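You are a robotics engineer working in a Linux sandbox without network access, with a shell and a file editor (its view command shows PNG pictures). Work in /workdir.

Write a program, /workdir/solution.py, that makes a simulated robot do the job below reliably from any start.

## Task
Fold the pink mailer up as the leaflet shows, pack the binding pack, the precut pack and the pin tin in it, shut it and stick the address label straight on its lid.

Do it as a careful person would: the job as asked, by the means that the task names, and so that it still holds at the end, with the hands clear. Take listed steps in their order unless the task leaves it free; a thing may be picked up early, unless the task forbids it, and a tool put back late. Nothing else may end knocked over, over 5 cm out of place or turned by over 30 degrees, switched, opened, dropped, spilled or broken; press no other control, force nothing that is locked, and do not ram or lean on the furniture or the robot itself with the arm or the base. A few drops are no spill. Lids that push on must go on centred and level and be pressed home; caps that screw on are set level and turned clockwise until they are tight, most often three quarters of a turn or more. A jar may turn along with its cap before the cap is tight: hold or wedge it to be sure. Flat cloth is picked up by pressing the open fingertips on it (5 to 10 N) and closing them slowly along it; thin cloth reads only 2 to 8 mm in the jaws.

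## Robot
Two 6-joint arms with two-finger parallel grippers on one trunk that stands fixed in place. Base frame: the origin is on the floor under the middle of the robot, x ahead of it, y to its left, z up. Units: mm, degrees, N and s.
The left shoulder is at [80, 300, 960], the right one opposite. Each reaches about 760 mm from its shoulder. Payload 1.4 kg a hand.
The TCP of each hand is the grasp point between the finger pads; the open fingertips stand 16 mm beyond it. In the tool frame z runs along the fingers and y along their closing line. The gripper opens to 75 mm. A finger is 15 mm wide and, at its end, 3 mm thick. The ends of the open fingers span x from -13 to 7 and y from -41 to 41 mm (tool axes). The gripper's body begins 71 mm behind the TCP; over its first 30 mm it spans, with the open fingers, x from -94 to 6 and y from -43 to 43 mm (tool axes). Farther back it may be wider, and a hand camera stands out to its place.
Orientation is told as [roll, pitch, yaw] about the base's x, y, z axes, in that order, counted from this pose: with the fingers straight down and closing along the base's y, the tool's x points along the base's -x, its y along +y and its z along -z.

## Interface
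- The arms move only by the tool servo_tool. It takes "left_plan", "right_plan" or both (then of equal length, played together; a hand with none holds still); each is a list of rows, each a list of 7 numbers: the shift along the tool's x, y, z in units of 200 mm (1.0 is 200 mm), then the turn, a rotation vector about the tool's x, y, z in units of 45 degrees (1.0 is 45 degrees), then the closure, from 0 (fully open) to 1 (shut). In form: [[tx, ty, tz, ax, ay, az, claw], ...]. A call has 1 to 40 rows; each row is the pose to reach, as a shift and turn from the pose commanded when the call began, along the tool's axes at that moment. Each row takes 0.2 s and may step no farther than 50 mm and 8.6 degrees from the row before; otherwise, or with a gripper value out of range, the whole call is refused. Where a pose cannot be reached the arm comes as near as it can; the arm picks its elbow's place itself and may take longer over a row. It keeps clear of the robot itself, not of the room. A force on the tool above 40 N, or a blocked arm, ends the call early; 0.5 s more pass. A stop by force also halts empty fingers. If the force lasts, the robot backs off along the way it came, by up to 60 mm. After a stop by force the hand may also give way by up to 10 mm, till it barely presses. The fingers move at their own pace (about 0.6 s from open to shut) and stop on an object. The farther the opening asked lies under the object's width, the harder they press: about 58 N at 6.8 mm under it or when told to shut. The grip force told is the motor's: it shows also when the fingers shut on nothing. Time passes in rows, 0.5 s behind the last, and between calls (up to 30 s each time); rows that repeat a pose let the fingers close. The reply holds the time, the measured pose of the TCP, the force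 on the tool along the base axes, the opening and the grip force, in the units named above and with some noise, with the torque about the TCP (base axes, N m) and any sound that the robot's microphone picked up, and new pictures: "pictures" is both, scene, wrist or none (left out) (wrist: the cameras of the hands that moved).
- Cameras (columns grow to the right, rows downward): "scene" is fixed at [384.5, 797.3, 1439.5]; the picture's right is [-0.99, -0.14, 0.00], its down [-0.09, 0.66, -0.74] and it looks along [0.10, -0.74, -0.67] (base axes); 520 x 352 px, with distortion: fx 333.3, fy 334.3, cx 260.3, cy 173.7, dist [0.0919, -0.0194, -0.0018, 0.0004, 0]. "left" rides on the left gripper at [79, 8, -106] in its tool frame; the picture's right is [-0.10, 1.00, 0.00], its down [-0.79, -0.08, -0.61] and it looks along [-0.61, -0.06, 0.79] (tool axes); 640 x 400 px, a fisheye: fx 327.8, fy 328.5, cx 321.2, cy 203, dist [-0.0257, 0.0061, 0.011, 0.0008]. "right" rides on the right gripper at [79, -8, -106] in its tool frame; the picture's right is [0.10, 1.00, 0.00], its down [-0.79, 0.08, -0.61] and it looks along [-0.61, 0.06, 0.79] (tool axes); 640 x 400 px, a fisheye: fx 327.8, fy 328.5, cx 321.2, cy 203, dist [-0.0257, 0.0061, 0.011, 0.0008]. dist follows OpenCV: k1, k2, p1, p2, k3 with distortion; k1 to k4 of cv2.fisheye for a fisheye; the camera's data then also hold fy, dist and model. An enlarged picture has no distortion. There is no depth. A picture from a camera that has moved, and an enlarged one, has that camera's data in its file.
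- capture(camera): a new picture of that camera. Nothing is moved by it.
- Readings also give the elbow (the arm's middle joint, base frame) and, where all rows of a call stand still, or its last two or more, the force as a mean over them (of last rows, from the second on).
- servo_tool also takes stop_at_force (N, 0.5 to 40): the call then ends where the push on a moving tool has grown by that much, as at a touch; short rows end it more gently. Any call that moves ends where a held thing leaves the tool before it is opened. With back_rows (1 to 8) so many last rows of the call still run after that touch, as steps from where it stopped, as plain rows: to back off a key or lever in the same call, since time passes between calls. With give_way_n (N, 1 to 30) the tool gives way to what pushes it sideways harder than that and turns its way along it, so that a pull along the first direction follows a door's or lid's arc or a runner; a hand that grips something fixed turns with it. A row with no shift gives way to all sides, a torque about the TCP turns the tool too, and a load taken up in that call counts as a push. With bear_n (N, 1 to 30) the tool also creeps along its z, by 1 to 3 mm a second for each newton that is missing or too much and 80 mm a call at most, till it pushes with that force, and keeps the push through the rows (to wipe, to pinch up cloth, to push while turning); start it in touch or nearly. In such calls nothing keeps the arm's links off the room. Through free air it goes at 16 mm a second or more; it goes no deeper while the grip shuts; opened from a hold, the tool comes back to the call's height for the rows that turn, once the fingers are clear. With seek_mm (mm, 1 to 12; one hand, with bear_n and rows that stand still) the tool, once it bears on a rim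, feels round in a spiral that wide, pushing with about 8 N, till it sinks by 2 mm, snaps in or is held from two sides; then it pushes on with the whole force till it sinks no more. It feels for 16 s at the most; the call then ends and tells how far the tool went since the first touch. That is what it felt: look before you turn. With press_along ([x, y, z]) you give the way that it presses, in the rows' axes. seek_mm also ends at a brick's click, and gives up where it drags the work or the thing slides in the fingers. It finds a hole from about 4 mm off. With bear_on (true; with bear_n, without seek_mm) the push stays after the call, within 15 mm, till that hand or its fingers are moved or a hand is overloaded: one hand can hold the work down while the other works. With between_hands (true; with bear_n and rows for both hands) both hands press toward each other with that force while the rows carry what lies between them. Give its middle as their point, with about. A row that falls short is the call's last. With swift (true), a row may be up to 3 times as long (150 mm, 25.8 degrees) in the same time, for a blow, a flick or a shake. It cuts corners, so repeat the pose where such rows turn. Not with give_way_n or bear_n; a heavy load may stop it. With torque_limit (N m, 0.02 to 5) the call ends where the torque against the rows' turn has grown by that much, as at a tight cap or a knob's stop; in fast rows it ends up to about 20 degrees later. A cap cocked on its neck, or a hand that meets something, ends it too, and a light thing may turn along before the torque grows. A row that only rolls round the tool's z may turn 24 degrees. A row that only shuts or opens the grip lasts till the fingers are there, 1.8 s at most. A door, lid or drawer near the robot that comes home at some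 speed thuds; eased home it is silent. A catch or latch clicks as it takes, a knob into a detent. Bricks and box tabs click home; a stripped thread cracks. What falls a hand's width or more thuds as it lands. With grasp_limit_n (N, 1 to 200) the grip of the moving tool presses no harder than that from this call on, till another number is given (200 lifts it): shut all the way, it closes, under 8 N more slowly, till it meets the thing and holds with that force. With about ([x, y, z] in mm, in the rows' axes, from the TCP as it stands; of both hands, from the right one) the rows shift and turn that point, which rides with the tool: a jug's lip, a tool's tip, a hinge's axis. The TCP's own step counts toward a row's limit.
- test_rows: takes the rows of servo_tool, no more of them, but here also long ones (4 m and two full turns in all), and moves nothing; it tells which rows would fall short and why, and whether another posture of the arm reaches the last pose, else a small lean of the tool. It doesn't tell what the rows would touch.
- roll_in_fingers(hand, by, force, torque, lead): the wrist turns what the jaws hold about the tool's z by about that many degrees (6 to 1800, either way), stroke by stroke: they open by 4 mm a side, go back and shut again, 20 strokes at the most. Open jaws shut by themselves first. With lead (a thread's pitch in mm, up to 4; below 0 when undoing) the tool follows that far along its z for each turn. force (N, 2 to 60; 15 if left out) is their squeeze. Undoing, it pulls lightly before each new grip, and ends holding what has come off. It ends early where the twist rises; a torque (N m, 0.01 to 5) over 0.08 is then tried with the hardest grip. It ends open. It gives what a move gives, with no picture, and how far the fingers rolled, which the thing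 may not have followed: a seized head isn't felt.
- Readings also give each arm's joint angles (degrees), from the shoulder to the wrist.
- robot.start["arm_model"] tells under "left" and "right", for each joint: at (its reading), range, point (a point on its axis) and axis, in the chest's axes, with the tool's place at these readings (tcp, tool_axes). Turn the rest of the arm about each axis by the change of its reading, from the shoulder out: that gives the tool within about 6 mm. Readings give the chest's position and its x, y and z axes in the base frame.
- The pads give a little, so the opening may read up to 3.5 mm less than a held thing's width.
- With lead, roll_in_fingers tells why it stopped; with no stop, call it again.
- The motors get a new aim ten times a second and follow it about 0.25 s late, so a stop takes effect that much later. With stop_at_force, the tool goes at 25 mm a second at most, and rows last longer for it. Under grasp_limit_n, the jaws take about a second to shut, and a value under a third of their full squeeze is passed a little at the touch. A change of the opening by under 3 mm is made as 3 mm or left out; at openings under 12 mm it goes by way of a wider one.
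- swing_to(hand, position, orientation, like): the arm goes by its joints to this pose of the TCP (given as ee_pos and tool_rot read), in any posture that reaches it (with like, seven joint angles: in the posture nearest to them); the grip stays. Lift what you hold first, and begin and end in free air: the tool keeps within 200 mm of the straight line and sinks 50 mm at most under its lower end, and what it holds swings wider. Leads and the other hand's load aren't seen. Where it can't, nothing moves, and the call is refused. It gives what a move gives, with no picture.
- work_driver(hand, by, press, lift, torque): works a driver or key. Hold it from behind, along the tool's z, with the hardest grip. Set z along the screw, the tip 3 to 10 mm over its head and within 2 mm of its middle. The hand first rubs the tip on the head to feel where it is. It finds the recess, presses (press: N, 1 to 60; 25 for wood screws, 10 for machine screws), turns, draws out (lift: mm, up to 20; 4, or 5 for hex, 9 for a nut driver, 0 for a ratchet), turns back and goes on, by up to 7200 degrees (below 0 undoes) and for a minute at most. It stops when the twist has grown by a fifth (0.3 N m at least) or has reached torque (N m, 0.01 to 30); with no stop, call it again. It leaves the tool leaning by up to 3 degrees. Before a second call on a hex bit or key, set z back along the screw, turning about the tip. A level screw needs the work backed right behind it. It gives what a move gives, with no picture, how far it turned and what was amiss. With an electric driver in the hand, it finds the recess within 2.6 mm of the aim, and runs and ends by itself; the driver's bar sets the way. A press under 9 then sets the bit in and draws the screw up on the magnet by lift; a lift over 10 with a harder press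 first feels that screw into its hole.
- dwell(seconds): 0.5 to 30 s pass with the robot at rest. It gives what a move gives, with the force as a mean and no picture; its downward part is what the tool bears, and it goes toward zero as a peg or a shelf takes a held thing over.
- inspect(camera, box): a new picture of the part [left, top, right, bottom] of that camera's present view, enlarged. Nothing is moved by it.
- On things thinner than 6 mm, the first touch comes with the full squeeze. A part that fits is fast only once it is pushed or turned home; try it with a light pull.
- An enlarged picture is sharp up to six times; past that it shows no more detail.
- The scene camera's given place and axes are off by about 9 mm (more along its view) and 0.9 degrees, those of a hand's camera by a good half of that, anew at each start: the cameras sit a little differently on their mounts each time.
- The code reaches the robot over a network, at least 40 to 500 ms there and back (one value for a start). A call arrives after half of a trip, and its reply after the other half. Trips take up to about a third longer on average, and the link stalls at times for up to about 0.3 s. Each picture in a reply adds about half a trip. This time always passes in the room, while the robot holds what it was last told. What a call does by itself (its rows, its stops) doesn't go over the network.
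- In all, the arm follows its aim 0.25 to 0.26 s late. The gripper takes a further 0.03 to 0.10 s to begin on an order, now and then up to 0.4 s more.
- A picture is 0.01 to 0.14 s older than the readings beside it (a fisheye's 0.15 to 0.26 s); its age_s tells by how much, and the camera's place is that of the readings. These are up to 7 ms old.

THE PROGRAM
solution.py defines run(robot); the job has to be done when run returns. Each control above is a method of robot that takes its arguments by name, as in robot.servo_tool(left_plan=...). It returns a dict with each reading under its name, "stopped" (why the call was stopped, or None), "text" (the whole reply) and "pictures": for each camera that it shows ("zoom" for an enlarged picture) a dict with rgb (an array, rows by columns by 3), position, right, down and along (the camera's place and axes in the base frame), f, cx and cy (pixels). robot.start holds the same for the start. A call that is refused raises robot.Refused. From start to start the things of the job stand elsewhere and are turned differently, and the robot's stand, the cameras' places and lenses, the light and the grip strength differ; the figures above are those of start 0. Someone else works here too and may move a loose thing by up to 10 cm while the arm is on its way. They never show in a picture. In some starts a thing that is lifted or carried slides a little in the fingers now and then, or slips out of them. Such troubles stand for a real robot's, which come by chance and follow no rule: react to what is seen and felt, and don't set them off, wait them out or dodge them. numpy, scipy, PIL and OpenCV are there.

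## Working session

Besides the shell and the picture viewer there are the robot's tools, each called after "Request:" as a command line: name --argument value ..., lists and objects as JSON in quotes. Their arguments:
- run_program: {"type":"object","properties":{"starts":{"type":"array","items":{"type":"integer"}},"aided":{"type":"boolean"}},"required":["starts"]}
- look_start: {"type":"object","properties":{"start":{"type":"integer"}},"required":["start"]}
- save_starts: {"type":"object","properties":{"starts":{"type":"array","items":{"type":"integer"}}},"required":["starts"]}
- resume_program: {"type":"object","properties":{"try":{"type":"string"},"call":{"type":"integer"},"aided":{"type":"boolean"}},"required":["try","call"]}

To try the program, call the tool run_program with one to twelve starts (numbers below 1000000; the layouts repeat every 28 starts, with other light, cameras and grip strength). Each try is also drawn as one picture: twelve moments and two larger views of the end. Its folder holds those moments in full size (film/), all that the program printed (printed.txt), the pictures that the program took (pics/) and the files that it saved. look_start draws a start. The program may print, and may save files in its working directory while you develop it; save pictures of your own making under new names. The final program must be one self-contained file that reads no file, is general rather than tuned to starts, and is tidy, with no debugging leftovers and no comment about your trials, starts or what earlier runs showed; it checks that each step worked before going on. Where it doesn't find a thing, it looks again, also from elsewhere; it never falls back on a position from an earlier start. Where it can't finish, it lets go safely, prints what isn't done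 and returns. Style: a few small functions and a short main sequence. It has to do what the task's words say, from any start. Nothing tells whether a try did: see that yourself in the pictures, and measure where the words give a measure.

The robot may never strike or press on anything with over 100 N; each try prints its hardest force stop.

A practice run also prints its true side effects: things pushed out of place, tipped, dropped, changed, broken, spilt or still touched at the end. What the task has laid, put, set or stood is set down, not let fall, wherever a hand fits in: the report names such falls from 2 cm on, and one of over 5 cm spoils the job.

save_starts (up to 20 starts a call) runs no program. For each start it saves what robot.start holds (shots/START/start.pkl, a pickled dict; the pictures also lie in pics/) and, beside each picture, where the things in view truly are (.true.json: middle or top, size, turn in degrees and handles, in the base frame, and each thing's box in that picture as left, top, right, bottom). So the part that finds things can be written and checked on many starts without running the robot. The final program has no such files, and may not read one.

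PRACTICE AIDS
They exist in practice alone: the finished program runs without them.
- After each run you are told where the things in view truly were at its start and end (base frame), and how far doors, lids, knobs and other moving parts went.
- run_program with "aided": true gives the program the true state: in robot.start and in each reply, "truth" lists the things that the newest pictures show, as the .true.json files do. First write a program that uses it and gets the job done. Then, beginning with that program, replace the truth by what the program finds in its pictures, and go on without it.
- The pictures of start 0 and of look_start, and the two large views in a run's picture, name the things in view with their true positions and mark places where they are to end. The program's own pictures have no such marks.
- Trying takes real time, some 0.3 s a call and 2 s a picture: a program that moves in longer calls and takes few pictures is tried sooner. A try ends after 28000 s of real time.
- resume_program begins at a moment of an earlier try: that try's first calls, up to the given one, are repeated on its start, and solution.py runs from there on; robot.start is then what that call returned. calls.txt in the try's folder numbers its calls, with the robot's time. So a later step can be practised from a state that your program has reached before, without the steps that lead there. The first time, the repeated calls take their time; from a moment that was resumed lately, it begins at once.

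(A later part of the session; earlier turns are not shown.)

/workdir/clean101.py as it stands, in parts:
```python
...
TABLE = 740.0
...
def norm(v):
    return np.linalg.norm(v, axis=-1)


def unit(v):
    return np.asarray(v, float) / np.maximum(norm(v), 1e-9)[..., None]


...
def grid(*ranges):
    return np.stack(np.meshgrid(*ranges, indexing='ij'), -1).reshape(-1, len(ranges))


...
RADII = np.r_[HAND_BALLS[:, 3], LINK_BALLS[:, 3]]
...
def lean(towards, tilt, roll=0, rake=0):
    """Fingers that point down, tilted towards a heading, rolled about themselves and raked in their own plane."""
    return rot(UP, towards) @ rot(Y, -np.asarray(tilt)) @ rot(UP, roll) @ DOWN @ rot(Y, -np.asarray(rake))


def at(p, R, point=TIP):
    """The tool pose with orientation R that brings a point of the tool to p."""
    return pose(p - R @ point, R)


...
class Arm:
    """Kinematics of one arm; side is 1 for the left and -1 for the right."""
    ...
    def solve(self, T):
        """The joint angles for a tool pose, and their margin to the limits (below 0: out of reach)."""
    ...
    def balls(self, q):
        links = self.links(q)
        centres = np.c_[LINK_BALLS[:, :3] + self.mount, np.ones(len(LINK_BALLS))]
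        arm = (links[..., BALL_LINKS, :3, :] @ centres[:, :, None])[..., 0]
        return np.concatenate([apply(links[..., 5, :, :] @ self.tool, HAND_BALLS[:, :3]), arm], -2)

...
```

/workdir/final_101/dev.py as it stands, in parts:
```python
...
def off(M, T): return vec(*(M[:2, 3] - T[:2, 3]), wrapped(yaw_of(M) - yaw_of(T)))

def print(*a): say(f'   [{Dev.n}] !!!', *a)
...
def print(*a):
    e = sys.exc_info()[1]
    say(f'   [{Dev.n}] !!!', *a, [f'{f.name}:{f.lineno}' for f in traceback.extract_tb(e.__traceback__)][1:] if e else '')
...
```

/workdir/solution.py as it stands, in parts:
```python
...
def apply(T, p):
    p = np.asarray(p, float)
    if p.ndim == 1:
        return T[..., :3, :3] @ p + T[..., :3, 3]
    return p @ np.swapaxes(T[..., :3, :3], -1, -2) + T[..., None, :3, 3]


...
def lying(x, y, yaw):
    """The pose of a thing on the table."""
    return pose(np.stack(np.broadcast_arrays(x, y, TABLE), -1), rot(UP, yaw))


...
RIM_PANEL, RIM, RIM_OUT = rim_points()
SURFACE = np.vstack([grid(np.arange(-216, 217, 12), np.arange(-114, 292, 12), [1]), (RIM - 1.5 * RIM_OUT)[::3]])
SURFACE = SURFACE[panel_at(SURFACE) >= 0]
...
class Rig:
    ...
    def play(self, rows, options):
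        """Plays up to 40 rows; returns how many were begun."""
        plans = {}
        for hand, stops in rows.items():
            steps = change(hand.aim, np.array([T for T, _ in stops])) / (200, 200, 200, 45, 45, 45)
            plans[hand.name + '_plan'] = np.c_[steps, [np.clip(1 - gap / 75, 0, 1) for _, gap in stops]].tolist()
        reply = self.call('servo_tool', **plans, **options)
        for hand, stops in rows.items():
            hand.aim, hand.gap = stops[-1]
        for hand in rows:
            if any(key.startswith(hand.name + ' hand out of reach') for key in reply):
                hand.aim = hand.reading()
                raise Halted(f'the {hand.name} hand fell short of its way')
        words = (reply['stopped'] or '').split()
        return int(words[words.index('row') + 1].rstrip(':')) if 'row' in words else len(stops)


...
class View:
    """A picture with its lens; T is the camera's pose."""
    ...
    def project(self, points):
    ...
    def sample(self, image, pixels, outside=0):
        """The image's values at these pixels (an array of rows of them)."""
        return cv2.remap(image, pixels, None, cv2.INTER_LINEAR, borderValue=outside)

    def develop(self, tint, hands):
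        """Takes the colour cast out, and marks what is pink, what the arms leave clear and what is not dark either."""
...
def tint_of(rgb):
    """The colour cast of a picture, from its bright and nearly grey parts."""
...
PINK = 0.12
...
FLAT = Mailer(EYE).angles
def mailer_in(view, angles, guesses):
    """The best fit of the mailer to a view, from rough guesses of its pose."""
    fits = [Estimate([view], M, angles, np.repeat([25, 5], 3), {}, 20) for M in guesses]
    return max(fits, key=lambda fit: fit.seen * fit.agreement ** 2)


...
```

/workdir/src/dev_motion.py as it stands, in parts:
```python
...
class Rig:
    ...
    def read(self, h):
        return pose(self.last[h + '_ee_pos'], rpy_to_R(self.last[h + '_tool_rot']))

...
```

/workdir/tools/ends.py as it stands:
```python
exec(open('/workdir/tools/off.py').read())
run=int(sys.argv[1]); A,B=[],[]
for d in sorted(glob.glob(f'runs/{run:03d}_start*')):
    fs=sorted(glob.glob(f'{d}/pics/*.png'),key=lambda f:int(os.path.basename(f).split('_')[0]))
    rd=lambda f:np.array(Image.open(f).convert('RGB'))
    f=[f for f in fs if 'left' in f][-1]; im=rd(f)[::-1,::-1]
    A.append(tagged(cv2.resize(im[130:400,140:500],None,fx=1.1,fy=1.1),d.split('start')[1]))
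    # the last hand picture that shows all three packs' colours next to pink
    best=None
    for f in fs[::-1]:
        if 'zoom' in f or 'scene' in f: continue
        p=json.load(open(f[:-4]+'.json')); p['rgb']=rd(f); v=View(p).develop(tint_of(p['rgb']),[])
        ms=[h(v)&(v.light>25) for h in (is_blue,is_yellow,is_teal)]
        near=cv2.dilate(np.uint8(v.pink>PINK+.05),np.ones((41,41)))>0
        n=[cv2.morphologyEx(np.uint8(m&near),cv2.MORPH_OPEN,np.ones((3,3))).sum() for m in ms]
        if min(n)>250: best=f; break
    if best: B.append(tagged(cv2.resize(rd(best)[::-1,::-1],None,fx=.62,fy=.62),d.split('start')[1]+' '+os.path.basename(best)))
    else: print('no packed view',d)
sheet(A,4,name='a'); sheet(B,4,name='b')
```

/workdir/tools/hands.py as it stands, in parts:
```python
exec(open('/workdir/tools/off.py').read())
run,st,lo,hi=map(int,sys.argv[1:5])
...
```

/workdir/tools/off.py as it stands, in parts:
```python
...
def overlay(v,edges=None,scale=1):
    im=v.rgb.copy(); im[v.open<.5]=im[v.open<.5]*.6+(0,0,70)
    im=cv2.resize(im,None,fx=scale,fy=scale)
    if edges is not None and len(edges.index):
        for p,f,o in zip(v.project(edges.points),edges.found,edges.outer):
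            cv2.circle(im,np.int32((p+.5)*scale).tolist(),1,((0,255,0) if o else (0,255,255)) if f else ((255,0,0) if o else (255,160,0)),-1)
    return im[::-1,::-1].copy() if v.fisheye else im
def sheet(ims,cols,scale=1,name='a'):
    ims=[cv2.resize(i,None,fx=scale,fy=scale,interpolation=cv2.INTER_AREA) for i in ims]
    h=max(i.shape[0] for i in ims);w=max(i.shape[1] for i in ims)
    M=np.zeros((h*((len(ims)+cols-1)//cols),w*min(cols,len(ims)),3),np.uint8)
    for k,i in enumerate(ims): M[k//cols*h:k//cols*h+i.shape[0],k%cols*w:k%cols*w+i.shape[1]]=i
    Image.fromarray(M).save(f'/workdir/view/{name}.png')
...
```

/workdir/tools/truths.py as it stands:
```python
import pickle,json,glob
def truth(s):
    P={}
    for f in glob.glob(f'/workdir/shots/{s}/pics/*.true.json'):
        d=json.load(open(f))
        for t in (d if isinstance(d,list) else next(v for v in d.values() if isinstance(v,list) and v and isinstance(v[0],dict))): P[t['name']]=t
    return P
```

```bash
cd /workdir; python3 tools/ends.py 101; cp view/a.png view/a101.png; cp view/b.png view/b101.png; cat > tools/pick.py <<'E'
import glob,os,cv2,sys,numpy as np
d,out=sys.argv[1:3]; want=[int(a) for a in sys.argv[3:]]
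fs=sorted(glob.glob(f'/workdir/runs/{d}/pics/*.png'),key=lambda f:int(os.path.basename(f).split('_')[0]))
if not want: print(' '.join(os.path.basename(f)[:-4] for f in fs)); sys.exit()
ims=[]
for f in [f for f in fs if int(os.path.basename(f).split('_')[0]) in want]:
    im=cv2.imread(f); s=min(400/im.shape[1],280/im.shape[0]); im=cv2.resize(im,None,fx=s,fy=s,interpolation=cv2.INTER_AREA)
    c=np.zeros((280,400,3),np.uint8); c[:im.shape[0],:im.shape[1]]=im; cv2.putText(c,os.path.basename(f),(3,16),0,.55,(0,255,255),2); ims.append(c)
while len(ims)%4: ims.append(ims[0]*0)
cv2.imwrite(f'/workdir/view/{out}.png',np.vstack([np.hstack(ims[i:i+4]) for i in range(0,len(ims),4)]))
E
python3 tools/pick.py 101_start189 c | cut -c1-900; echo; python3 tools/pick.py 101_start182 c | cut -c700-
```

```text
no packed view runs/101_start189
000_scene 000_left 000_right 007_scene 012_left 016_zoom 021_left 026_left 031_left 036_left 041_left 046_left 053_left 058_left 063_left 068_left 073_left 079_left 087_right 091_right 096_right 101_right 105_right 110_right 115_right 120_right 124_right 129_right 133_right 138_right 141_zoom 149_scene 153_left 157_zoom 161_left 166_left 170_left 175_left 181_left 185_left 189_left 195_left 199_left 204_left 208_left 214_left 221_right 225_right 229_right 233_right 238_right 242_right 246_right 251_right 255_right 259_right 263_right 268_right 271_zoom 280_scene 284_left 287_zoom 292_left 296_left 300_left 304_left 310_left 314_left 318_left 324_left 328_left 332_left 336_left 342_left 348_right 352_right 357_right 361_right 365_right 369_right 373_right 378_right 382_right 386_right 390_right 394_right 397_zoom 405_scene 409_left 412_zoom 416_left 420_left 425_left 429_left 434_left 438

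88_right 493_zoom 495_right 509_zoom 511_right 518_zoom 569_zoom 571_left 574_zoom 576_left 594_zoom 596_left 617_zoom 619_left 651_zoom 653_left 656_zoom 658_left 672_zoom 674_right 692_zoom 694_right 714_zoom 716_right 748_zoom 750_right 751_zoom 763_right 772_zoom 774_right 784_zoom 786_right 788_right 789_zoom 795_left 804_zoom 806_left 814_zoom 816_left 818_left 819_zoom 823_left 832_zoom 834_left 842_zoom 844_left 846_left 847_zoom 850_zoom 852_left 853_scene 857_right 868_zoom 870_right 888_zoom 890_right 895_zoom 897_right 913_zoom 915_right 921_zoom 925_zoom 927_right 936_zoom 938_left 939_scene 941_right 957_zoom 959_left 960_scene 962_right 967_zoom 969_right 972_zoom 974_left 980_zoom 982_right 1018_zoom 1021_zoom 1023_left 1025_left 1028_scene 1032_right 1036_right 1045_zoom 1047_right 1050_zoom 1052_left 1056_left 1081_zoom 1083_left 1103_zoom 1106_zoom 1108_left 1110_left
```

```bash
cd /workdir && cat final/e_view.py; sed -n 1,162p final/f_see.py
```

```text
# ---------------------------------------------------------------- pictures

def camera_pose(picture):
    u, _, vt = np.linalg.svd(np.column_stack([picture['right'], picture['down'], picture['along']]))
    return pose(picture['position'], u @ vt)


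class View:
    """A picture with its lens; T is the camera's pose."""

    def __init__(self, picture):
        self.rgb, self.T = picture['rgb'], camera_pose(picture)
        self.focus = vec(picture['f'], picture.get('fy') or picture['f'])
        self.centre = vec(picture['cx'], picture['cy'])
        self.fisheye = picture.get('model') == 'fisheye'
        self.lens = picture.get('dist', np.zeros(5))

    def project(self, points):
        p = (points - self.T[:3, 3]) @ self.T[:3, :3]
        k = self.lens
        if self.fisheye:
            angle = np.arctan2(norm(p[..., :2]), p[..., 2])
            xy = unit(p[..., :2]) * (angle * np.polyval([*k[3::-1], 1], np.minimum(angle ** 2, 1.8)))[..., None]
        else:
            xy = p[..., :2] / np.maximum(p[..., 2:], 1)
            r2 = np.minimum((xy ** 2).sum(-1, keepdims=True), 2)
            xy = xy * (np.polyval([k[4], k[1], k[0], 1], r2) + 2 * xy @ [[k[3]], [k[2]]]) + r2 * (k[3], k[2])
        return np.float32(xy * self.focus + self.centre)

    def sample(self, image, pixels, outside=0):
        """The image's values at these pixels (an array of rows of them)."""
        return cv2.remap(image, pixels, None, cv2.INTER_LINEAR, borderValue=outside)

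    def develop(self, tint, hands):
        """Takes the colour cast out, and marks what is pink, what the arms leave clear and what is not dark either."""
        self.colour = cv2.GaussianBlur(np.float32(self.rgb / tint), (0, 0), 0.7)
        self.light = self.colour.mean(2)
        self.red, self.blue = ((self.colour[..., k] - self.colour[..., 1]) / (self.light + 20) for k in (0, 2))
        self.pink = np.min([self.red + self.blue, 4 * self.blue + 0.25, 2.5 * self.red], 0)
        self.pink[washed_out(self.colour * tint, self.pink > PINK) & (self.pink < 2 * PINK)] = 2 * PINK
        self.bright = np.percentile(self.light, 80)
        self.clear = np.ones(self.light.shape, np.float32)
        for hand in hands:
            self.hide(hand.balls(hand.joints())[-8:], RADII[-8:])
        lit = self.light > np.where(self.pink > PINK, 0.2, 0.4) * self.bright
        self.open = self.clear * cv2.erode(np.float32(lit), np.ones((3, 3)))
        return self

    def hide(self, balls, radii):
        away = norm(balls - self.T[:3, 3])
        ahead = (balls - self.T[:3, 3]) @ self.T[:3, 2] > np.maximum(0.3 * away, 2 * radii)
        pixels, sizes = np.int32(self.project(balls)).tolist(), self.focus[0] * (2.4 * radii + 8) / away
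        for k in np.flatnonzero(ahead[1:] & ahead[:-1]):
            cv2.line(self.clear, pixels[k], pixels[k + 1], 0, int(sizes[k:k + 2].max()))

    def plan(self, image, points):
        """The image's values at a grid of points; 0 where they are not in view."""
        return self.sample(image, self.project(points))


def washed_out(rgb, pink):
    """Card whose red is cut off by glare: a little brighter than what still shows pink, and alike in blue and green."""
    red, green, blue = np.moveaxis(rgb, 2, 0)
    cut_off = (red > 251) & (green < 249)
    known = cut_off & pink
    if known.sum() < 500:
        return known
    alike = blue - green > np.percentile((blue - green)[known], 30) - 8
    return cut_off & alike & (green < np.percentile(green[known], 90) + 32)


def tint_of(rgb):
    """The colour cast of a picture, from its bright and nearly grey parts."""
    pixels = cv2.blur(np.float32(rgb), (3, 3))[::4, ::4].reshape(-1, 3) + 4
    red, _, blue = np.log(pixels / pixels[:, 1:2]).T
    grey = (pixels[:, 1] > 90) & (pixels.max(1) < 250) & (red + blue < 0.1) & (abs(red - 0.1) < 0.2) & (blue > -0.4)
    if grey.sum() < 50:
        return vec(1.1, 1, 0.9)
    return np.exp([np.median(red[grey]), 0, np.percentile(blue[grey], 65)])


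def photograph(rig, camera, reply):
    """The reply's picture, from where the camera truly is."""
    view = View(next(iter(reply['pictures'].values())))
    if camera == 'scene':
        view.T = rig.scene.T @ nudge(rig.scene_flaws) @ inv(rig.scene.T) @ view.T
    else:
        hand = getattr(rig, camera)
        view.T = hand.pose() @ hand.camera @ nudge(hand.flaws[6:12])
    return view.develop(rig.tints.setdefault(camera, tint_of(view.rgb)), rig.hands)


def hand_view(hand):
    hand.move(hand.target(), hold=2)
    return photograph(hand.rig, hand.name, hand.rig.call('capture', camera=hand.name))


def scene_view(rig, points=None):
    """The scene camera's picture, enlarged about these points if any are given."""
    if points is None:
        return photograph(rig, 'scene', rig.call('capture', camera='scene'))
    pixels, size = rig.scene.project(points), rig.scene.rgb.shape[1::-1]
    low, high = np.clip(pixels.min(0) - 20, 0, np.subtract(size, 60)), np.clip(pixels.max(0) + 20, 60, size)
    return photograph(rig, 'scene', rig.call('inspect', camera='scene', box=np.int32([*low, *high]).tolist()))


# ---------------------------------------------------------------- seeing the mailer

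PINK = 0.12
VIEW_SPREAD = np.repeat([1.2, 0.3], 3)
LYING_SPREAD = (10, 10, 0.7, 1, 1, 5)


def search(views, images, points, weights, places, yaws):
    """The pose on the table at which the images' values at the points, weighted, add up highest, and that sum."""
    best = (-np.inf, None)
    for yaw in yaws:
        poses = lying(*places.T, yaw)
        scores = sum(v.sample(image, v.project(apply(poses, points))) for v, image in zip(views, images)) @ weights
        best = max(best, (scores.max(), poses[scores.argmax()]), key=lambda found: found[0])
    return best[::-1]


def search_near(views, images, points, weights, M, span, turn, count=7):
    steps = np.linspace(-1, 1, count)
    return search(views, images, points, weights, M[:2, 3] + span * grid(steps, steps), yaw_of(M) + turn * steps)


def search_mailer(views, angles, M, span, turn):
    """Roughly where the mailer is, if it is within a span and a turn of M."""
    images = [(np.float32(v.pink > PINK) - 0.6) * v.open for v in views]
    points = surface(angles)[::7]
    weights = np.ones(len(points))
    places = M[:2, 3] + grid(*[np.linspace(-span, span, 7 + span // 15)] * 2)
    M = search(views, images, points, weights, places, yaw_of(M) + np.linspace(-turn, turn, 3 + turn // 4))[0]
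    return search_near(views, images, points, weights, M, 20, 8, 9)[0]


def first_hits(frames, eye, rays):
    """The nearest panel that each ray meets (-1: none), and how far away."""
    back = inv(frames)
    origin, way = apply(back, eye)[:, None], unit(rays) @ np.swapaxes(back[:, :3, :3], 1, 2)
    far = (1 - origin[..., 2]) / (way[..., 2] + 1e-12)
    far[(far < 0) | (panel_at(origin + far[..., None] * way) != np.arange(len(frames))[:, None])] = np.inf
    return np.where(np.isfinite(far.min(0)), far.argmin(0), -1), far.min(0)


class Edges:
    """The mailer's edges that a view should show, and where it does show them, within a reach in mm."""

    def __init__(self, view, frames, panels, reach):
        self.eye = view.T[:3, 3]
        self.predict(view, frames, np.flatnonzero(np.isin(RIM_PANEL, panels)), reach < 7)
        self.found, self.planes = np.zeros(0, bool), np.zeros((0, 3))
        if len(self.index):
            self.match(view, reach)

    def predict(self, view, frames, index, with_inner):
        panel = RIM_PANEL[index]
        points, normal = placed(frames, panel, RIM[index]), frames[panel, :3, 2]
        out = placed(frames, panel, (RIM + RIM_OUT)[index]) - points
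        rays = points - self.eye
        across = np.cross(unit(rays), np.cross(normal, out))
        facing = (unit(across) * out).sum(1)
        length, across = norm(across), unit(across) * np.sign(facing)[:, None]
        beyond, far = first_hits(frames, self.eye, rays + 2.5 * across)
        marked = (abs((frames[beyond, :3, 2] * normal).sum(1)) < 0.9) | (abs(far - norm(rays)) > 15)
        shown = (first_hits(frames, self.eye, rays - 1.5 * out)[0] == panel) & (abs(facing) > 0.1)
        shown &= (beyond < 0) | (marked & with_inner)
        shown &= (view.sample(view.open, view.project(points)[None])[0] > 0.9) & (unit(rays) @ view.T[:3, 2] > 0.3)
        self.index, self.points, self.across, self.outer = index[shown], points[shown], across[shown], beyond[shown] < 0
        self.pixel = norm(rays[shown]) / view.focus[0]
        self.weight = length[shown] * np.where(self.outer, 1, 0.4)

    def match(self, view, reach):
        n = int(reach / np.median(self.pixel)) + 1
        offsets = np.arange(-n - 3, n + 4) * self.pixel[:, None]
        pixels = view.project(self.points[:, None] + offsets[..., None] * self.across[:, None])
        colour, pink, seen = (view.sample(image, pixels) for image in (view.colour, view.pink, view.open))
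        contrast = norm(colour[:, 2:] - colour[:, :-2]) / (colour[:, 1:-1].mean(2) + 20)
        before, here, after = contrast[:, 1:-3], contrast[:, 2:-2], contrast[:, 3:-1]
        fits = (pink[:, :-6] > PINK) & ((pink[:, 6:] < PINK) == self.outer[:, None]) & (seen[:, :-6] * seen[:, 6:] > 0.9)
        fits &= (here > 0.07) & (here >= before) & (here > after)
        best = np.arange(len(fits)), (fits * np.minimum(here, 0.3) * (1 - 0.6 * abs(np.linspace(-1, 1, 2 * n + 1)))).argmax(1)
        shift = 0.5 * (after - before)[best] / np.maximum((2 * here - before - after)[best], 1e-6)
        self.found = fits[best]
        self.offset = offsets[:, 3:-3][best] + np.clip(shift, -0.5, 0.5) * self.pixel
        rays = self.points - self.eye
        self.planes = self.across - unit(rays) * (self.offset / norm(rays))[:, None]

    def misses(self, frames):
        """How far the found edges lie from those of these frames."""
        index = self.index[self.found]
        return ((placed(frames, RIM_PANEL[index], RIM[index]) - self.eye) * self.planes[self.found]).sum(1)

    def score(self):
        return self.weight @ (self.found - 0.4)


class Estimate:
    """The mailer's pose and angles that fit the views best, given a guess and how far off it may be."""

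    def __init__(self, views, M, angles, spread, doubts, reach=12, suspects=()):
        self.views, self.guess, self.names = views, (M, angles), list(doubts)
        self.spread = np.r_[spread, list(doubts.values()), np.tile(VIEW_SPREAD, len(views) * (len(views) > 1))]
        self.x = np.zeros(len(self.spread))
        unsure = [name for name in NAMES if doubts.get(name, 0) > 6]
        for near in (reach, reach / 1.5, reach / 2.5):
            self.refine(panels_without(unsure), near)
        for k, name in enumerate(unsure):
            self.scan(name, panels_without(unsure[k + 1:]))
        for name in suspects:
            self.scan(name, panels_without([]))
        for near in (5, 3.5, 2.5, 2):
            self.refine(panels_without([]), near)
        self.M, self.angles = self.state(self.x)
        self.doubts = dict(zip(self.names, np.sqrt(np.diag(self.covariance))[6:]))
        found = np.concatenate([e.found[e.outer] for e in self.edges])
        self.seen, self.agreement = found.sum(), found.sum() / (len(found) + 1e-9)

    def state(self, x):
        M, angles = self.guess
        return M @ nudge(x[:6]), angles | {name: angles[name] + d for name, d in zip(self.names, x[6:])}

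    def frames(self, x):
        """The panels' poses for each view; each of several views may be a little off."""
        M, angles = self.state(x)
        shifts = x[6 + len(self.names):].reshape(-1, 6)
        return M @ (nudge(shifts) if len(shifts) else EYE[None])[:, None] @ folded(angles)

    def scan(self, name, panels):
        """Tries one crease at all angles, and takes the best as the guess."""
        k, (M, angles) = 6 + self.names.index(name), self.guess
        moved = np.setdiff1d(panels, panels_without([name]))
        step = 220 / np.ptp(RIM[np.isin(RIM_PANEL, moved)] @ (*PANELS[name][2], 0)).clip(40)

        def score(turn):
            frames = self.frames(np.where(np.arange(len(self.x)) == k, turn, self.x))
            odds = 4 * np.log1p((turn / self.spread[k]) ** 2)
            return sum(Edges(v, own, moved, 2.5).score() for v, own in zip(self.views, frames)) - odds

        turn = max(np.arange(-70 if name == 'lid' or 'ear' in name else -10, 135, step) - angles[name], key=score)
        self.guess, self.x[k] = (M, angles | {name: angles[name] + turn}), 0

    def refine(self, panels, reach):
        self.edges = [Edges(v, frames, panels, reach) for v, frames in zip(self.views, self.frames(self.x))]
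        noise = np.concatenate([np.hypot(e.pixel, 0.8)[e.found] for e in self.edges])
        weight = np.concatenate([e.weight[e.found] for e in self.edges]) / noise ** 2
        tries = map(self.frames, self.x + 0.01 * np.eye(len(self.x) + 1, len(self.x), -1))
        misses = np.array([np.concatenate(list(map(Edges.misses, self.edges, frames))) for frames in tries])
        J, step = (misses[1:] - misses[0]) / 0.01, 0 * self.x
        for _ in range(6):
            trust = weight / (1 + ((misses[0] + step @ J) / np.maximum(reach / 4, 0.7 * noise)) ** 2)
            self.covariance = inv(J * trust @ J.T + np.diag(self.spread ** -2))
            step = -self.covariance @ (J * trust @ misses[0] + self.x / self.spread ** 2)
        self.x = self.x + step


def panels_without(names):
    """The panels that hang on none of these creases."""
    kept = [None]
    for name, panel in PANELS.items():
        if name not in names and panel[0] in kept:
            kept.append(name)
    return [NAMES.index(name) for name in kept[1:]]
```

View /workdir/view/a101.png

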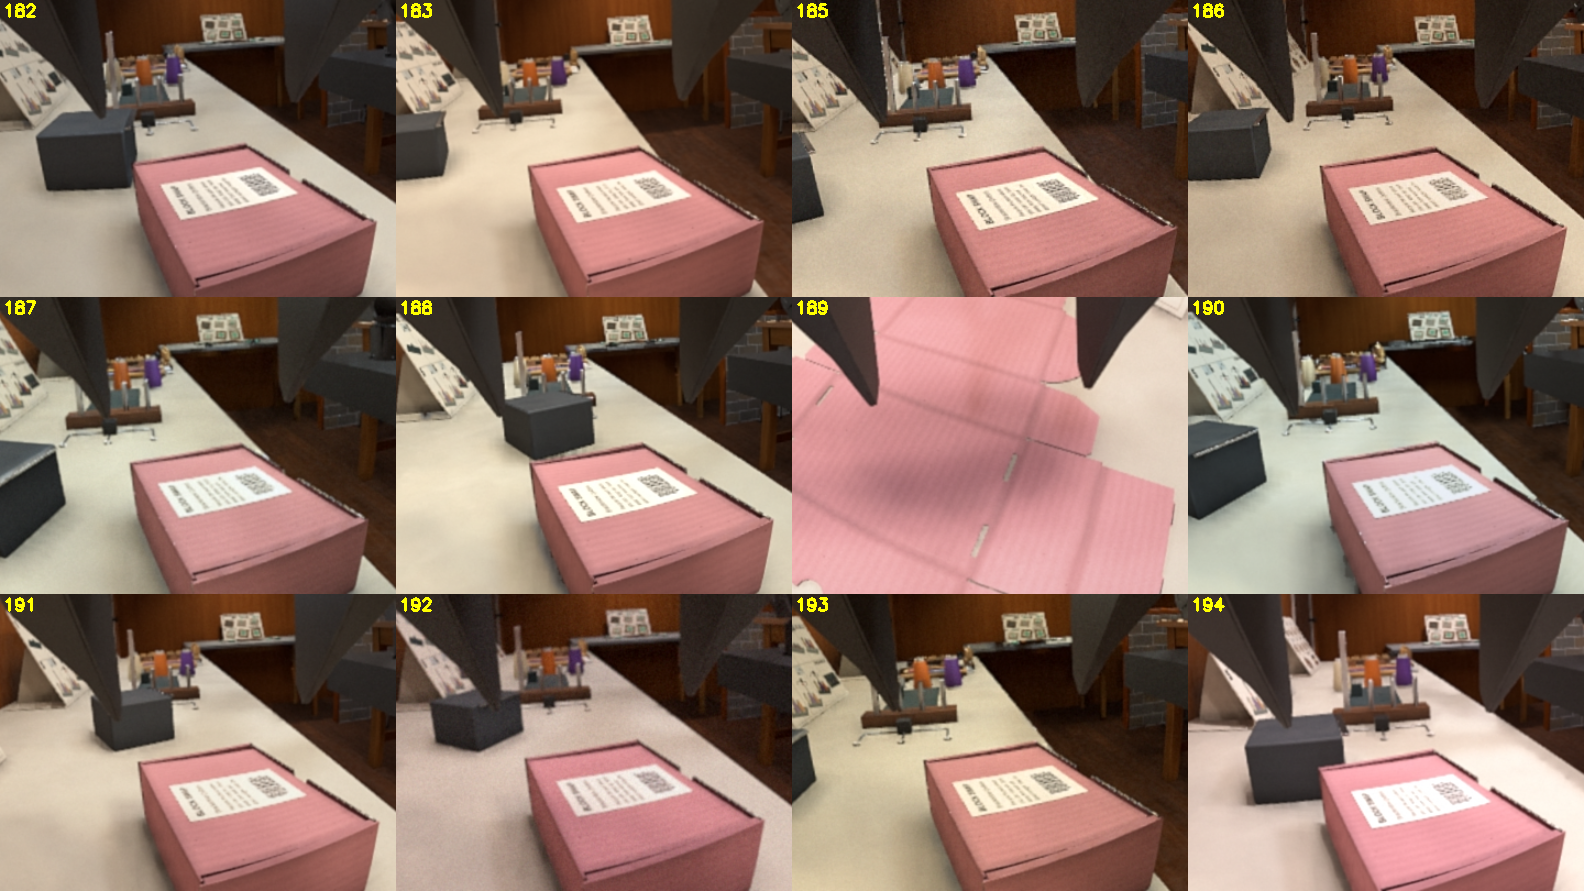

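View /workdir/view/b101.png

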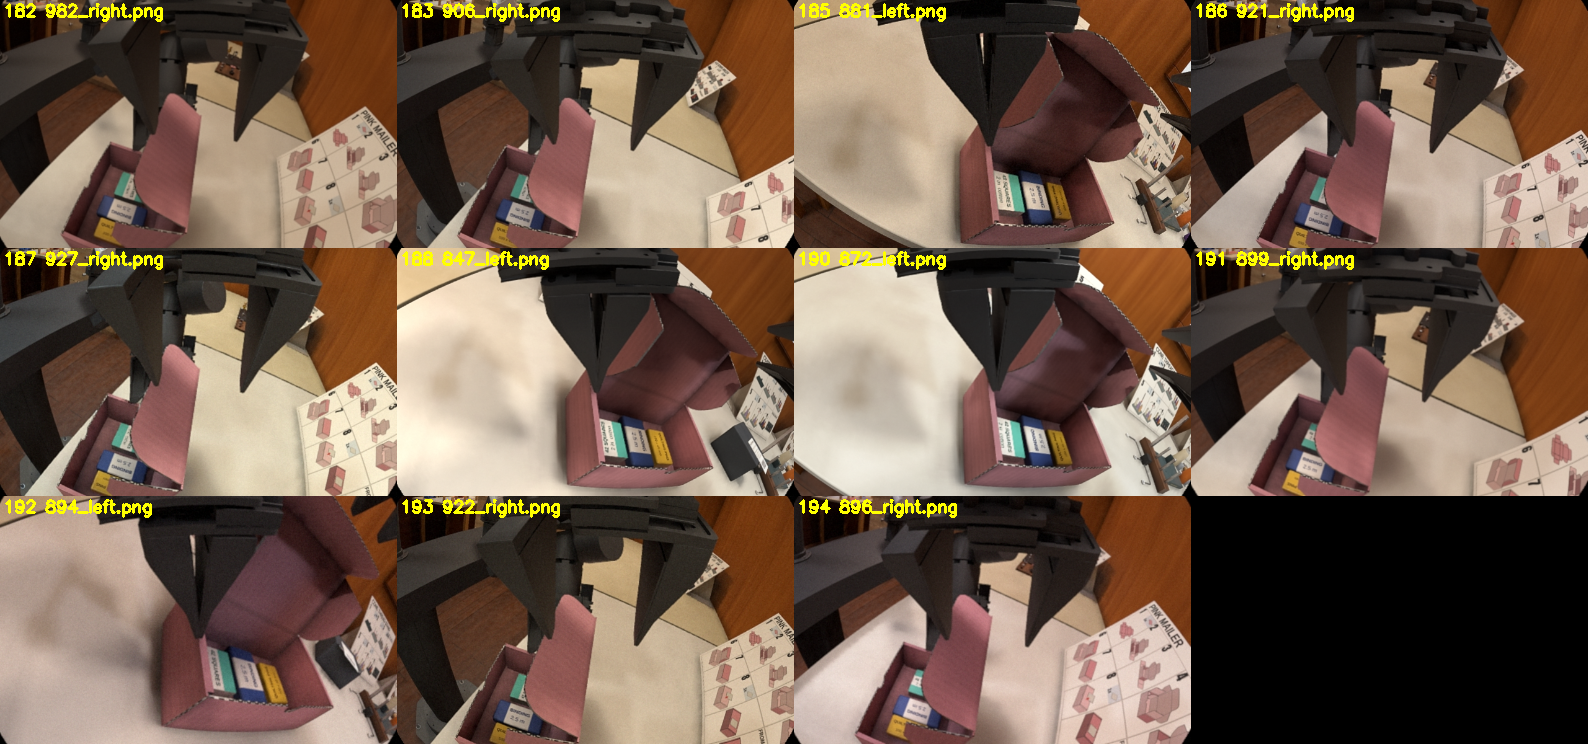

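```bash
cd /workdir && cat final/[a-z]_*.py final/dev.py exp/f30.py > /tmp/dev/solution.py; python3 tools/pick.py 101_start182 c 1021 1023 1025 1045 1050 1052 1056 1081 1083 1103 1106 1110; tail -95 runs/101_start182/calls.txt | sed 's/ s / /;s/servo_tool/m/' | tr '\n' ';'; cd /tmp; cat > c4.py <<'E'
import sys; sys.path.insert(0,'/tmp/dev'); import solution
exec(open('/workdir/tools/off.py').read())
def load(f):
    p=json.load(open(f[:-4]+'.json')); p['rgb']=np.array(Image.open(f).convert('RGB')); return View(p)
d='/workdir/runs/101_start189/pics/'
v=load(d+'007_scene.png'); t=tint_of(v.rgb); print('tint',t); ims=[]
for f in ('007_scene','016_zoom'):
    v=load(d+f+'.png').develop(t,[]); print(f,'bright',v.bright,'own tint',tint_of(v.rgb))
    e=mailer_in(v,FLAT,[lying(380,23,-72)]); print(e.seen,e.agreement)
    P=v.project(apply(e.M,SURFACE[::7]))[None]
    print('card',np.percentile(v.sample(v.rgb,P)[0],(10,50,90),0),np.percentile(v.sample(v.pink,P)[0],(10,50,90)))
    P=v.project(apply(e.M,RIM+12*RIM_OUT))[None]
    print('table',np.percentile(v.sample(v.rgb,P)[0],(30,50,90),0),np.percentile(v.sample(v.pink,P)[0],(10,50,70)))
    ims+=[v.rgb,overlay(v,e.edges[0]),np.uint8(np.repeat((v.pink>PINK)[...,None],3,2)*255)]
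sheet(ims,3)
E
python3 c4.py
```

```text
963 2022.4 capture;964 2029.8 m;965 2030.8 swing_to;966 2031.1 capture;967 2038.2 m;968 2039.2 swing_to;969 2040.5 m;970 2040.8 capture;971 2044.7 m;972 2045.7 swing_to;973 2047.1 m;974 2047.3 capture;975 2049.3 m;976 2050.5 m;977 2051.9 m;978 2053.0 m;979 2056.0 m;980 2059.4 m;981 2065.1 m;982 2066.1 swing_to;983 2066.4 inspect;984 2067.9 m;985 2068.1 capture;986 2075.6 m;987 2076.5 swing_to;988 2076.8 inspect;989 2078.3 m;990 2078.6 capture;991 2080.2 m;992 2081.3 m;993 2082.7 m;994 2083.0 capture;995 2084.4 m;996 2085.4 swing_to;997 2086.6 m;998 2087.7 m;999 2088.9 m;1000 2090.1 m;1001 2091.2 m;1002 2092.4 m;1003 2093.6 m;1004 2094.7 m;1005 2095.9 m;1006 2097.1 m;1007 2098.2 m;1008 2100.4 m;1009 2101.4 swing_to;1010 2104.6 m;1011 2106.3 m;1012 2110.9 m;1013 2119.7 m;1014 2122.8 m;1015 2123.8 swing_to;1016 2126.0 m;1017 2127.3 m;1018 2128.3 swing_to;1019 2128.6 inspect;1020 2130.1 m;1021 2130.4 capture;1022 2134.7 m;1023 2136.9 m;1024 2140.2 m;1025 2142.4 m;1026 2145.8 m;1027 2147.9 m;1028 2150.9 m;1029 2153.1 m;1030 2156.0 m;1031 2158.2 m;1032 2161.6 m;1033 2163.7 m;1034 2167.1 m;1035 2169.3 m;1036 2172.2 m;1037 2174.4 m;1038 2182.4 m;1039 2183.4 swing_to;1040 2183.6 inspect;1041 2191.3 m;1042 2192.2 swing_to;1043 2192.5 inspect;1044 2194.0 m;1045 2194.3 capture;1046 2195.9 m;1047 2196.1 capture;1048 2203.6 m;1049 2204.6 swing_to;1050 2206.1 m;1051 2207.3 m;1052 2208.2 swing_to;1053 2210.0 m;1054 2211.2 m;1055 2212.2 swing_to;1056 2213.5 m;1057 2214.5 swing_to;tint [1.11 1.   0.93]
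007_scene bright 178.88129 own tint [1.11 1.   0.93]
64 0.2882882882869897
card [[ 65.4  57.4  53.4]
 [206.  182.  175. ]
 [255.  249.4 241. ]] [-0.2  -0.02  0.3 ]
table [[192. 138. 143.]
 [204. 181. 173.]
 [255. 251. 242.]] [-0.21 -0.03  0.01]
016_zoom bright 192.55365 own tint [1.09 1.   0.96]
72 0.3582089552220985
card [[ 70.4  60.6  56.6]
 [185.  163.  156. ]
 [246.4 229.4 219.4]] [-0.1  -0.02  0.32]
table [[173.8 124.  128. ]
 [184.  163.  155. ]
 [246.  230.  221. ]] [-0.1  -0.03  0.01]
```

View /workdir/view/a.png

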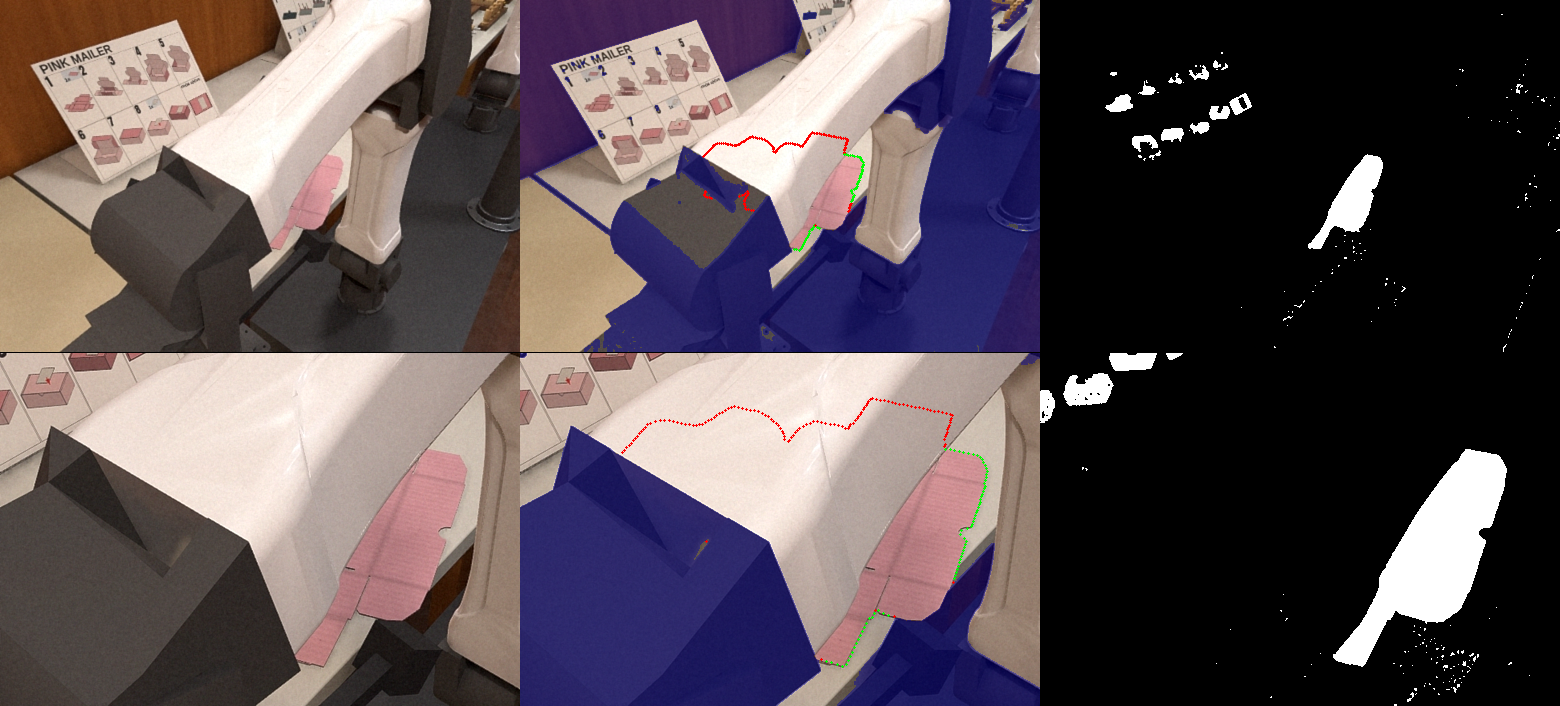

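View /workdir/view/c.png

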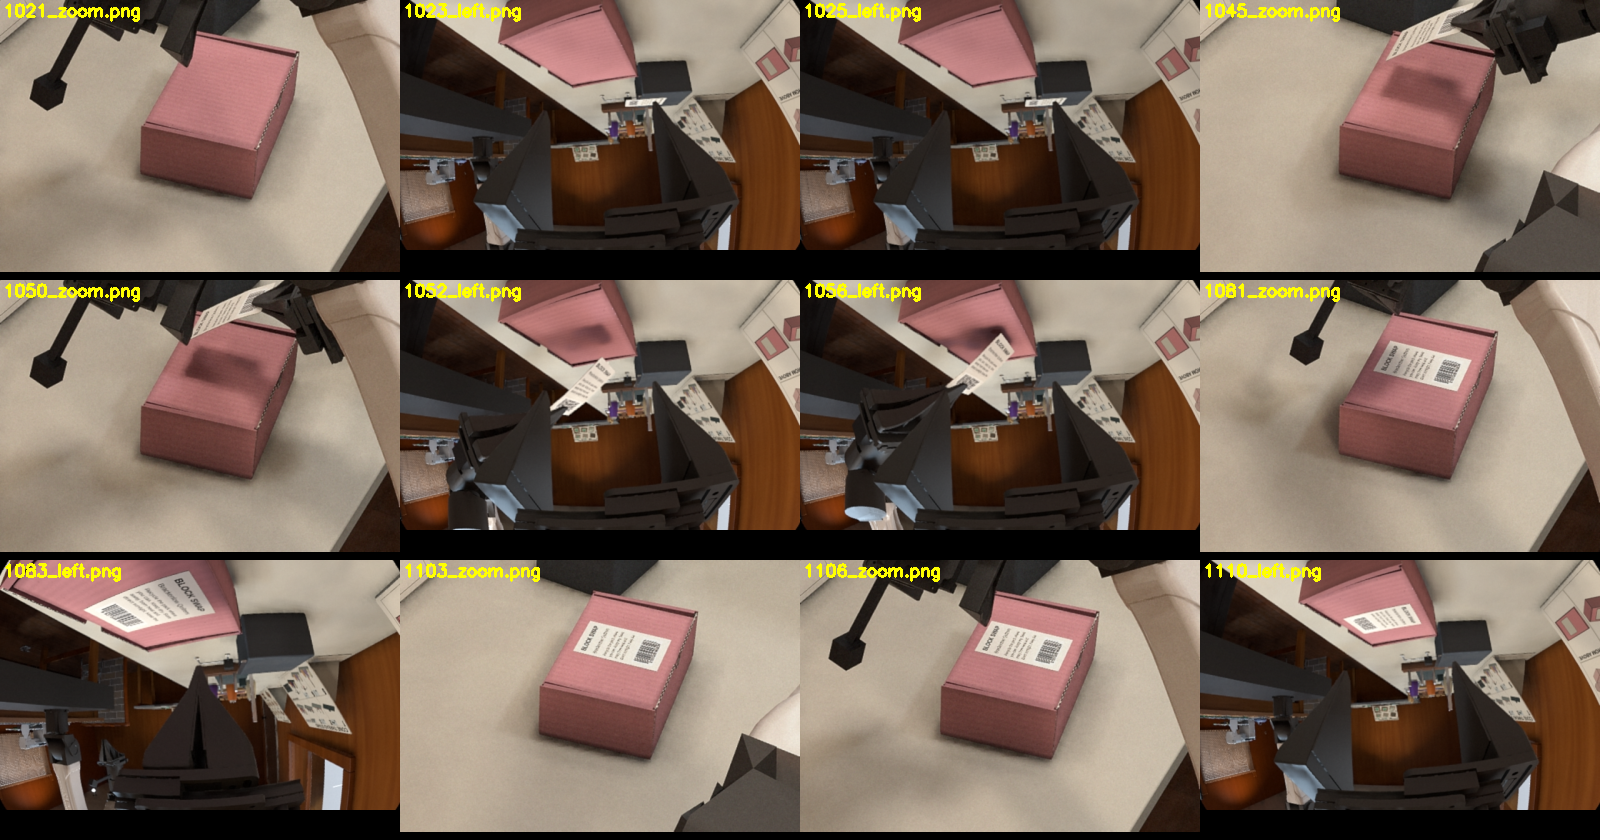

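```bash
cd /workdir && python3 tools/pick.py 101_start182 c | cut -c280-800; cd /tmp; cat > c5.py <<'E'
import sys; sys.path.insert(0,'/tmp/dev'); import solution
exec(open('/workdir/tools/off.py').read())
rows={}
for f in glob.glob('/workdir/shots/*/pics/*scene.json')+glob.glob('/workdir/runs/*/pics/000_scene.json'):
    if 'true' in f: continue
    s=f.split('/')[3].split('start')[-1]; rows[int(s)]=json.load(open(f))['position']
P=np.array(list(rows.values())); print(len(P)); print(np.percentile(P,(0,5,25,50,75,95,100),0).round())
arm=Arm(1); home=at((70,540,955),lean(88,0)); B=arm.balls(arm.solve(home)[0]); print(arm.solve(home)[0])
work=grid(range(280,680,40),range(-200,300,40),[TABLE])
def hidden(eye,B):
    C=np.vstack([B]+[B[-8:-1]*t+B[-7:]*(1-t) for t in (.33,.66)]); R=np.r_[RADII,RADII[-7:],RADII[-7:]]
    rays=unit(work-eye); d=norm(np.cross(rays[:,None],C-eye))-R
    return (d.min(1)<8).mean()
L=sorted(((round(float(hidden(np.array(p),B)),2),s,np.round(p).tolist()) for s,p in rows.items()),reverse=True)
for l in L[:25]: print(l)
pickle.dump(rows,open('/tmp/eyes.pkl','wb'))
E
python3 c5.py; grep -n "home\|\.rests()" /workdir/final/[a-z]_*.py | cut -c15-200
```

```text
_zoom 135_scene 139_left 144_left 150_left 157_right 161_right 167_right 170_scene 174_right 182_right 198_zoom 203_right 208_right 227_right 233_left 248_left 252_left 270_left 271_zoom 272_zoom 299_zoom 315_zoom 348_zoom 349_scene 353_left 359_right 363_zoom 364_zoom 385_zoom 386_scene 388_left 390_right 404_zoom 421_zoom 429_zoom 431_left 434_right 442_zoom 444_right 453_zoom 455_left 457_right 484_zoom 486_left 488_right 493_zoom 495_right 509_zoom 511_right 518_zoom 569_zoom 571_left 574_zoom 576_left 594_zoom 
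199
[[ -420. -1415.  1319.]
 [  -95.  -955.  1357.]
 [  104.  -630.  1459.]
 [  219.   551.  1562.]
 [  306.   719.  1658.]
 [  364.  1057.  1906.]
 [  424.  1390.  2070.]]
[-87.67   2.86 103.25  73.88  90.     0.33]
(1.0, 189, [-39.0, 671.0, 1361.0])
(0.65, 369, [-420.0, 1061.0, 1853.0])
(0.51, 133, [-303.0, 1313.0, 1714.0])
(0.29, 344, [-195.0, 1251.0, 1741.0])
(0.15, 330, [40.0, 654.0, 1377.0])
(0.13, 161, [69.0, 738.0, 1356.0])
(0.11, 316, [-153.0, 1156.0, 1897.0])
(0.1, 3, [-214.0, 1023.0, 2026.0])
(0.08, 329, [38.0, 708.0, 1414.0])
(0.03, 326, [-31.0, 799.0, 1641.0])
(0.03, 182, [6.0, 942.0, 1560.0])
(0.03, 166, [66.0, 693.0, 1386.0])
(0.02, 140, [16.0, 1040.0, 1555.0])
(0.01, 180, [-163.0, 1050.0, 2054.0])
(0.0, 399, [321.0, 640.0, 1647.0])
(0.0, 398, [383.0, 543.0, 1527.0])
(0.0, 397, [287.0, 460.0, 1683.0])
(0.0, 396, [361.0, -609.0, 1658.0])
(0.0, 395, [245.0, 616.0, 1534.0])
(0.0, 394, [200.0, 624.0, 1657.0])
(0.0, 393, [5.0, -754.0, 1360.0])
(0.0, 392, [56.0, -282.0, 1560.0])
(0.0, 391, [-2.0, -1378.0, 1789.0])
(0.0, 390, [80.0, 624.0, 1483.0])
(0.0, 389, [192.0, -551.0, 1416.0])
/d_rig.py:17:        self.home = at((70, 540 * side, 955), lean(88 * side, 0))
/d_rig.py:119:        return norm(change(self.target(), self.home)) < 30
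/d_rig.py:122:        if not self.rests():
/d_rig.py:123:            self.travel(self.home)
/f_see.py:170:        views += [scene_view(rig)] + [hand_view(hand) for hand in rig.hands if hand not in hands and not hand.rests()]
/f_see.py:172:            views += [view for hand in rig.hands if hand.rests() and not hand.load for view in glances(hand, 1)]
/f_see.py:196:        hand.travel(hand.home, gap, load)
/l_walls.py:333:        raise Failed(f'the {name}wall did not click home')
/m_lid.py:163:        raise Failed('the lid does not go home')
```

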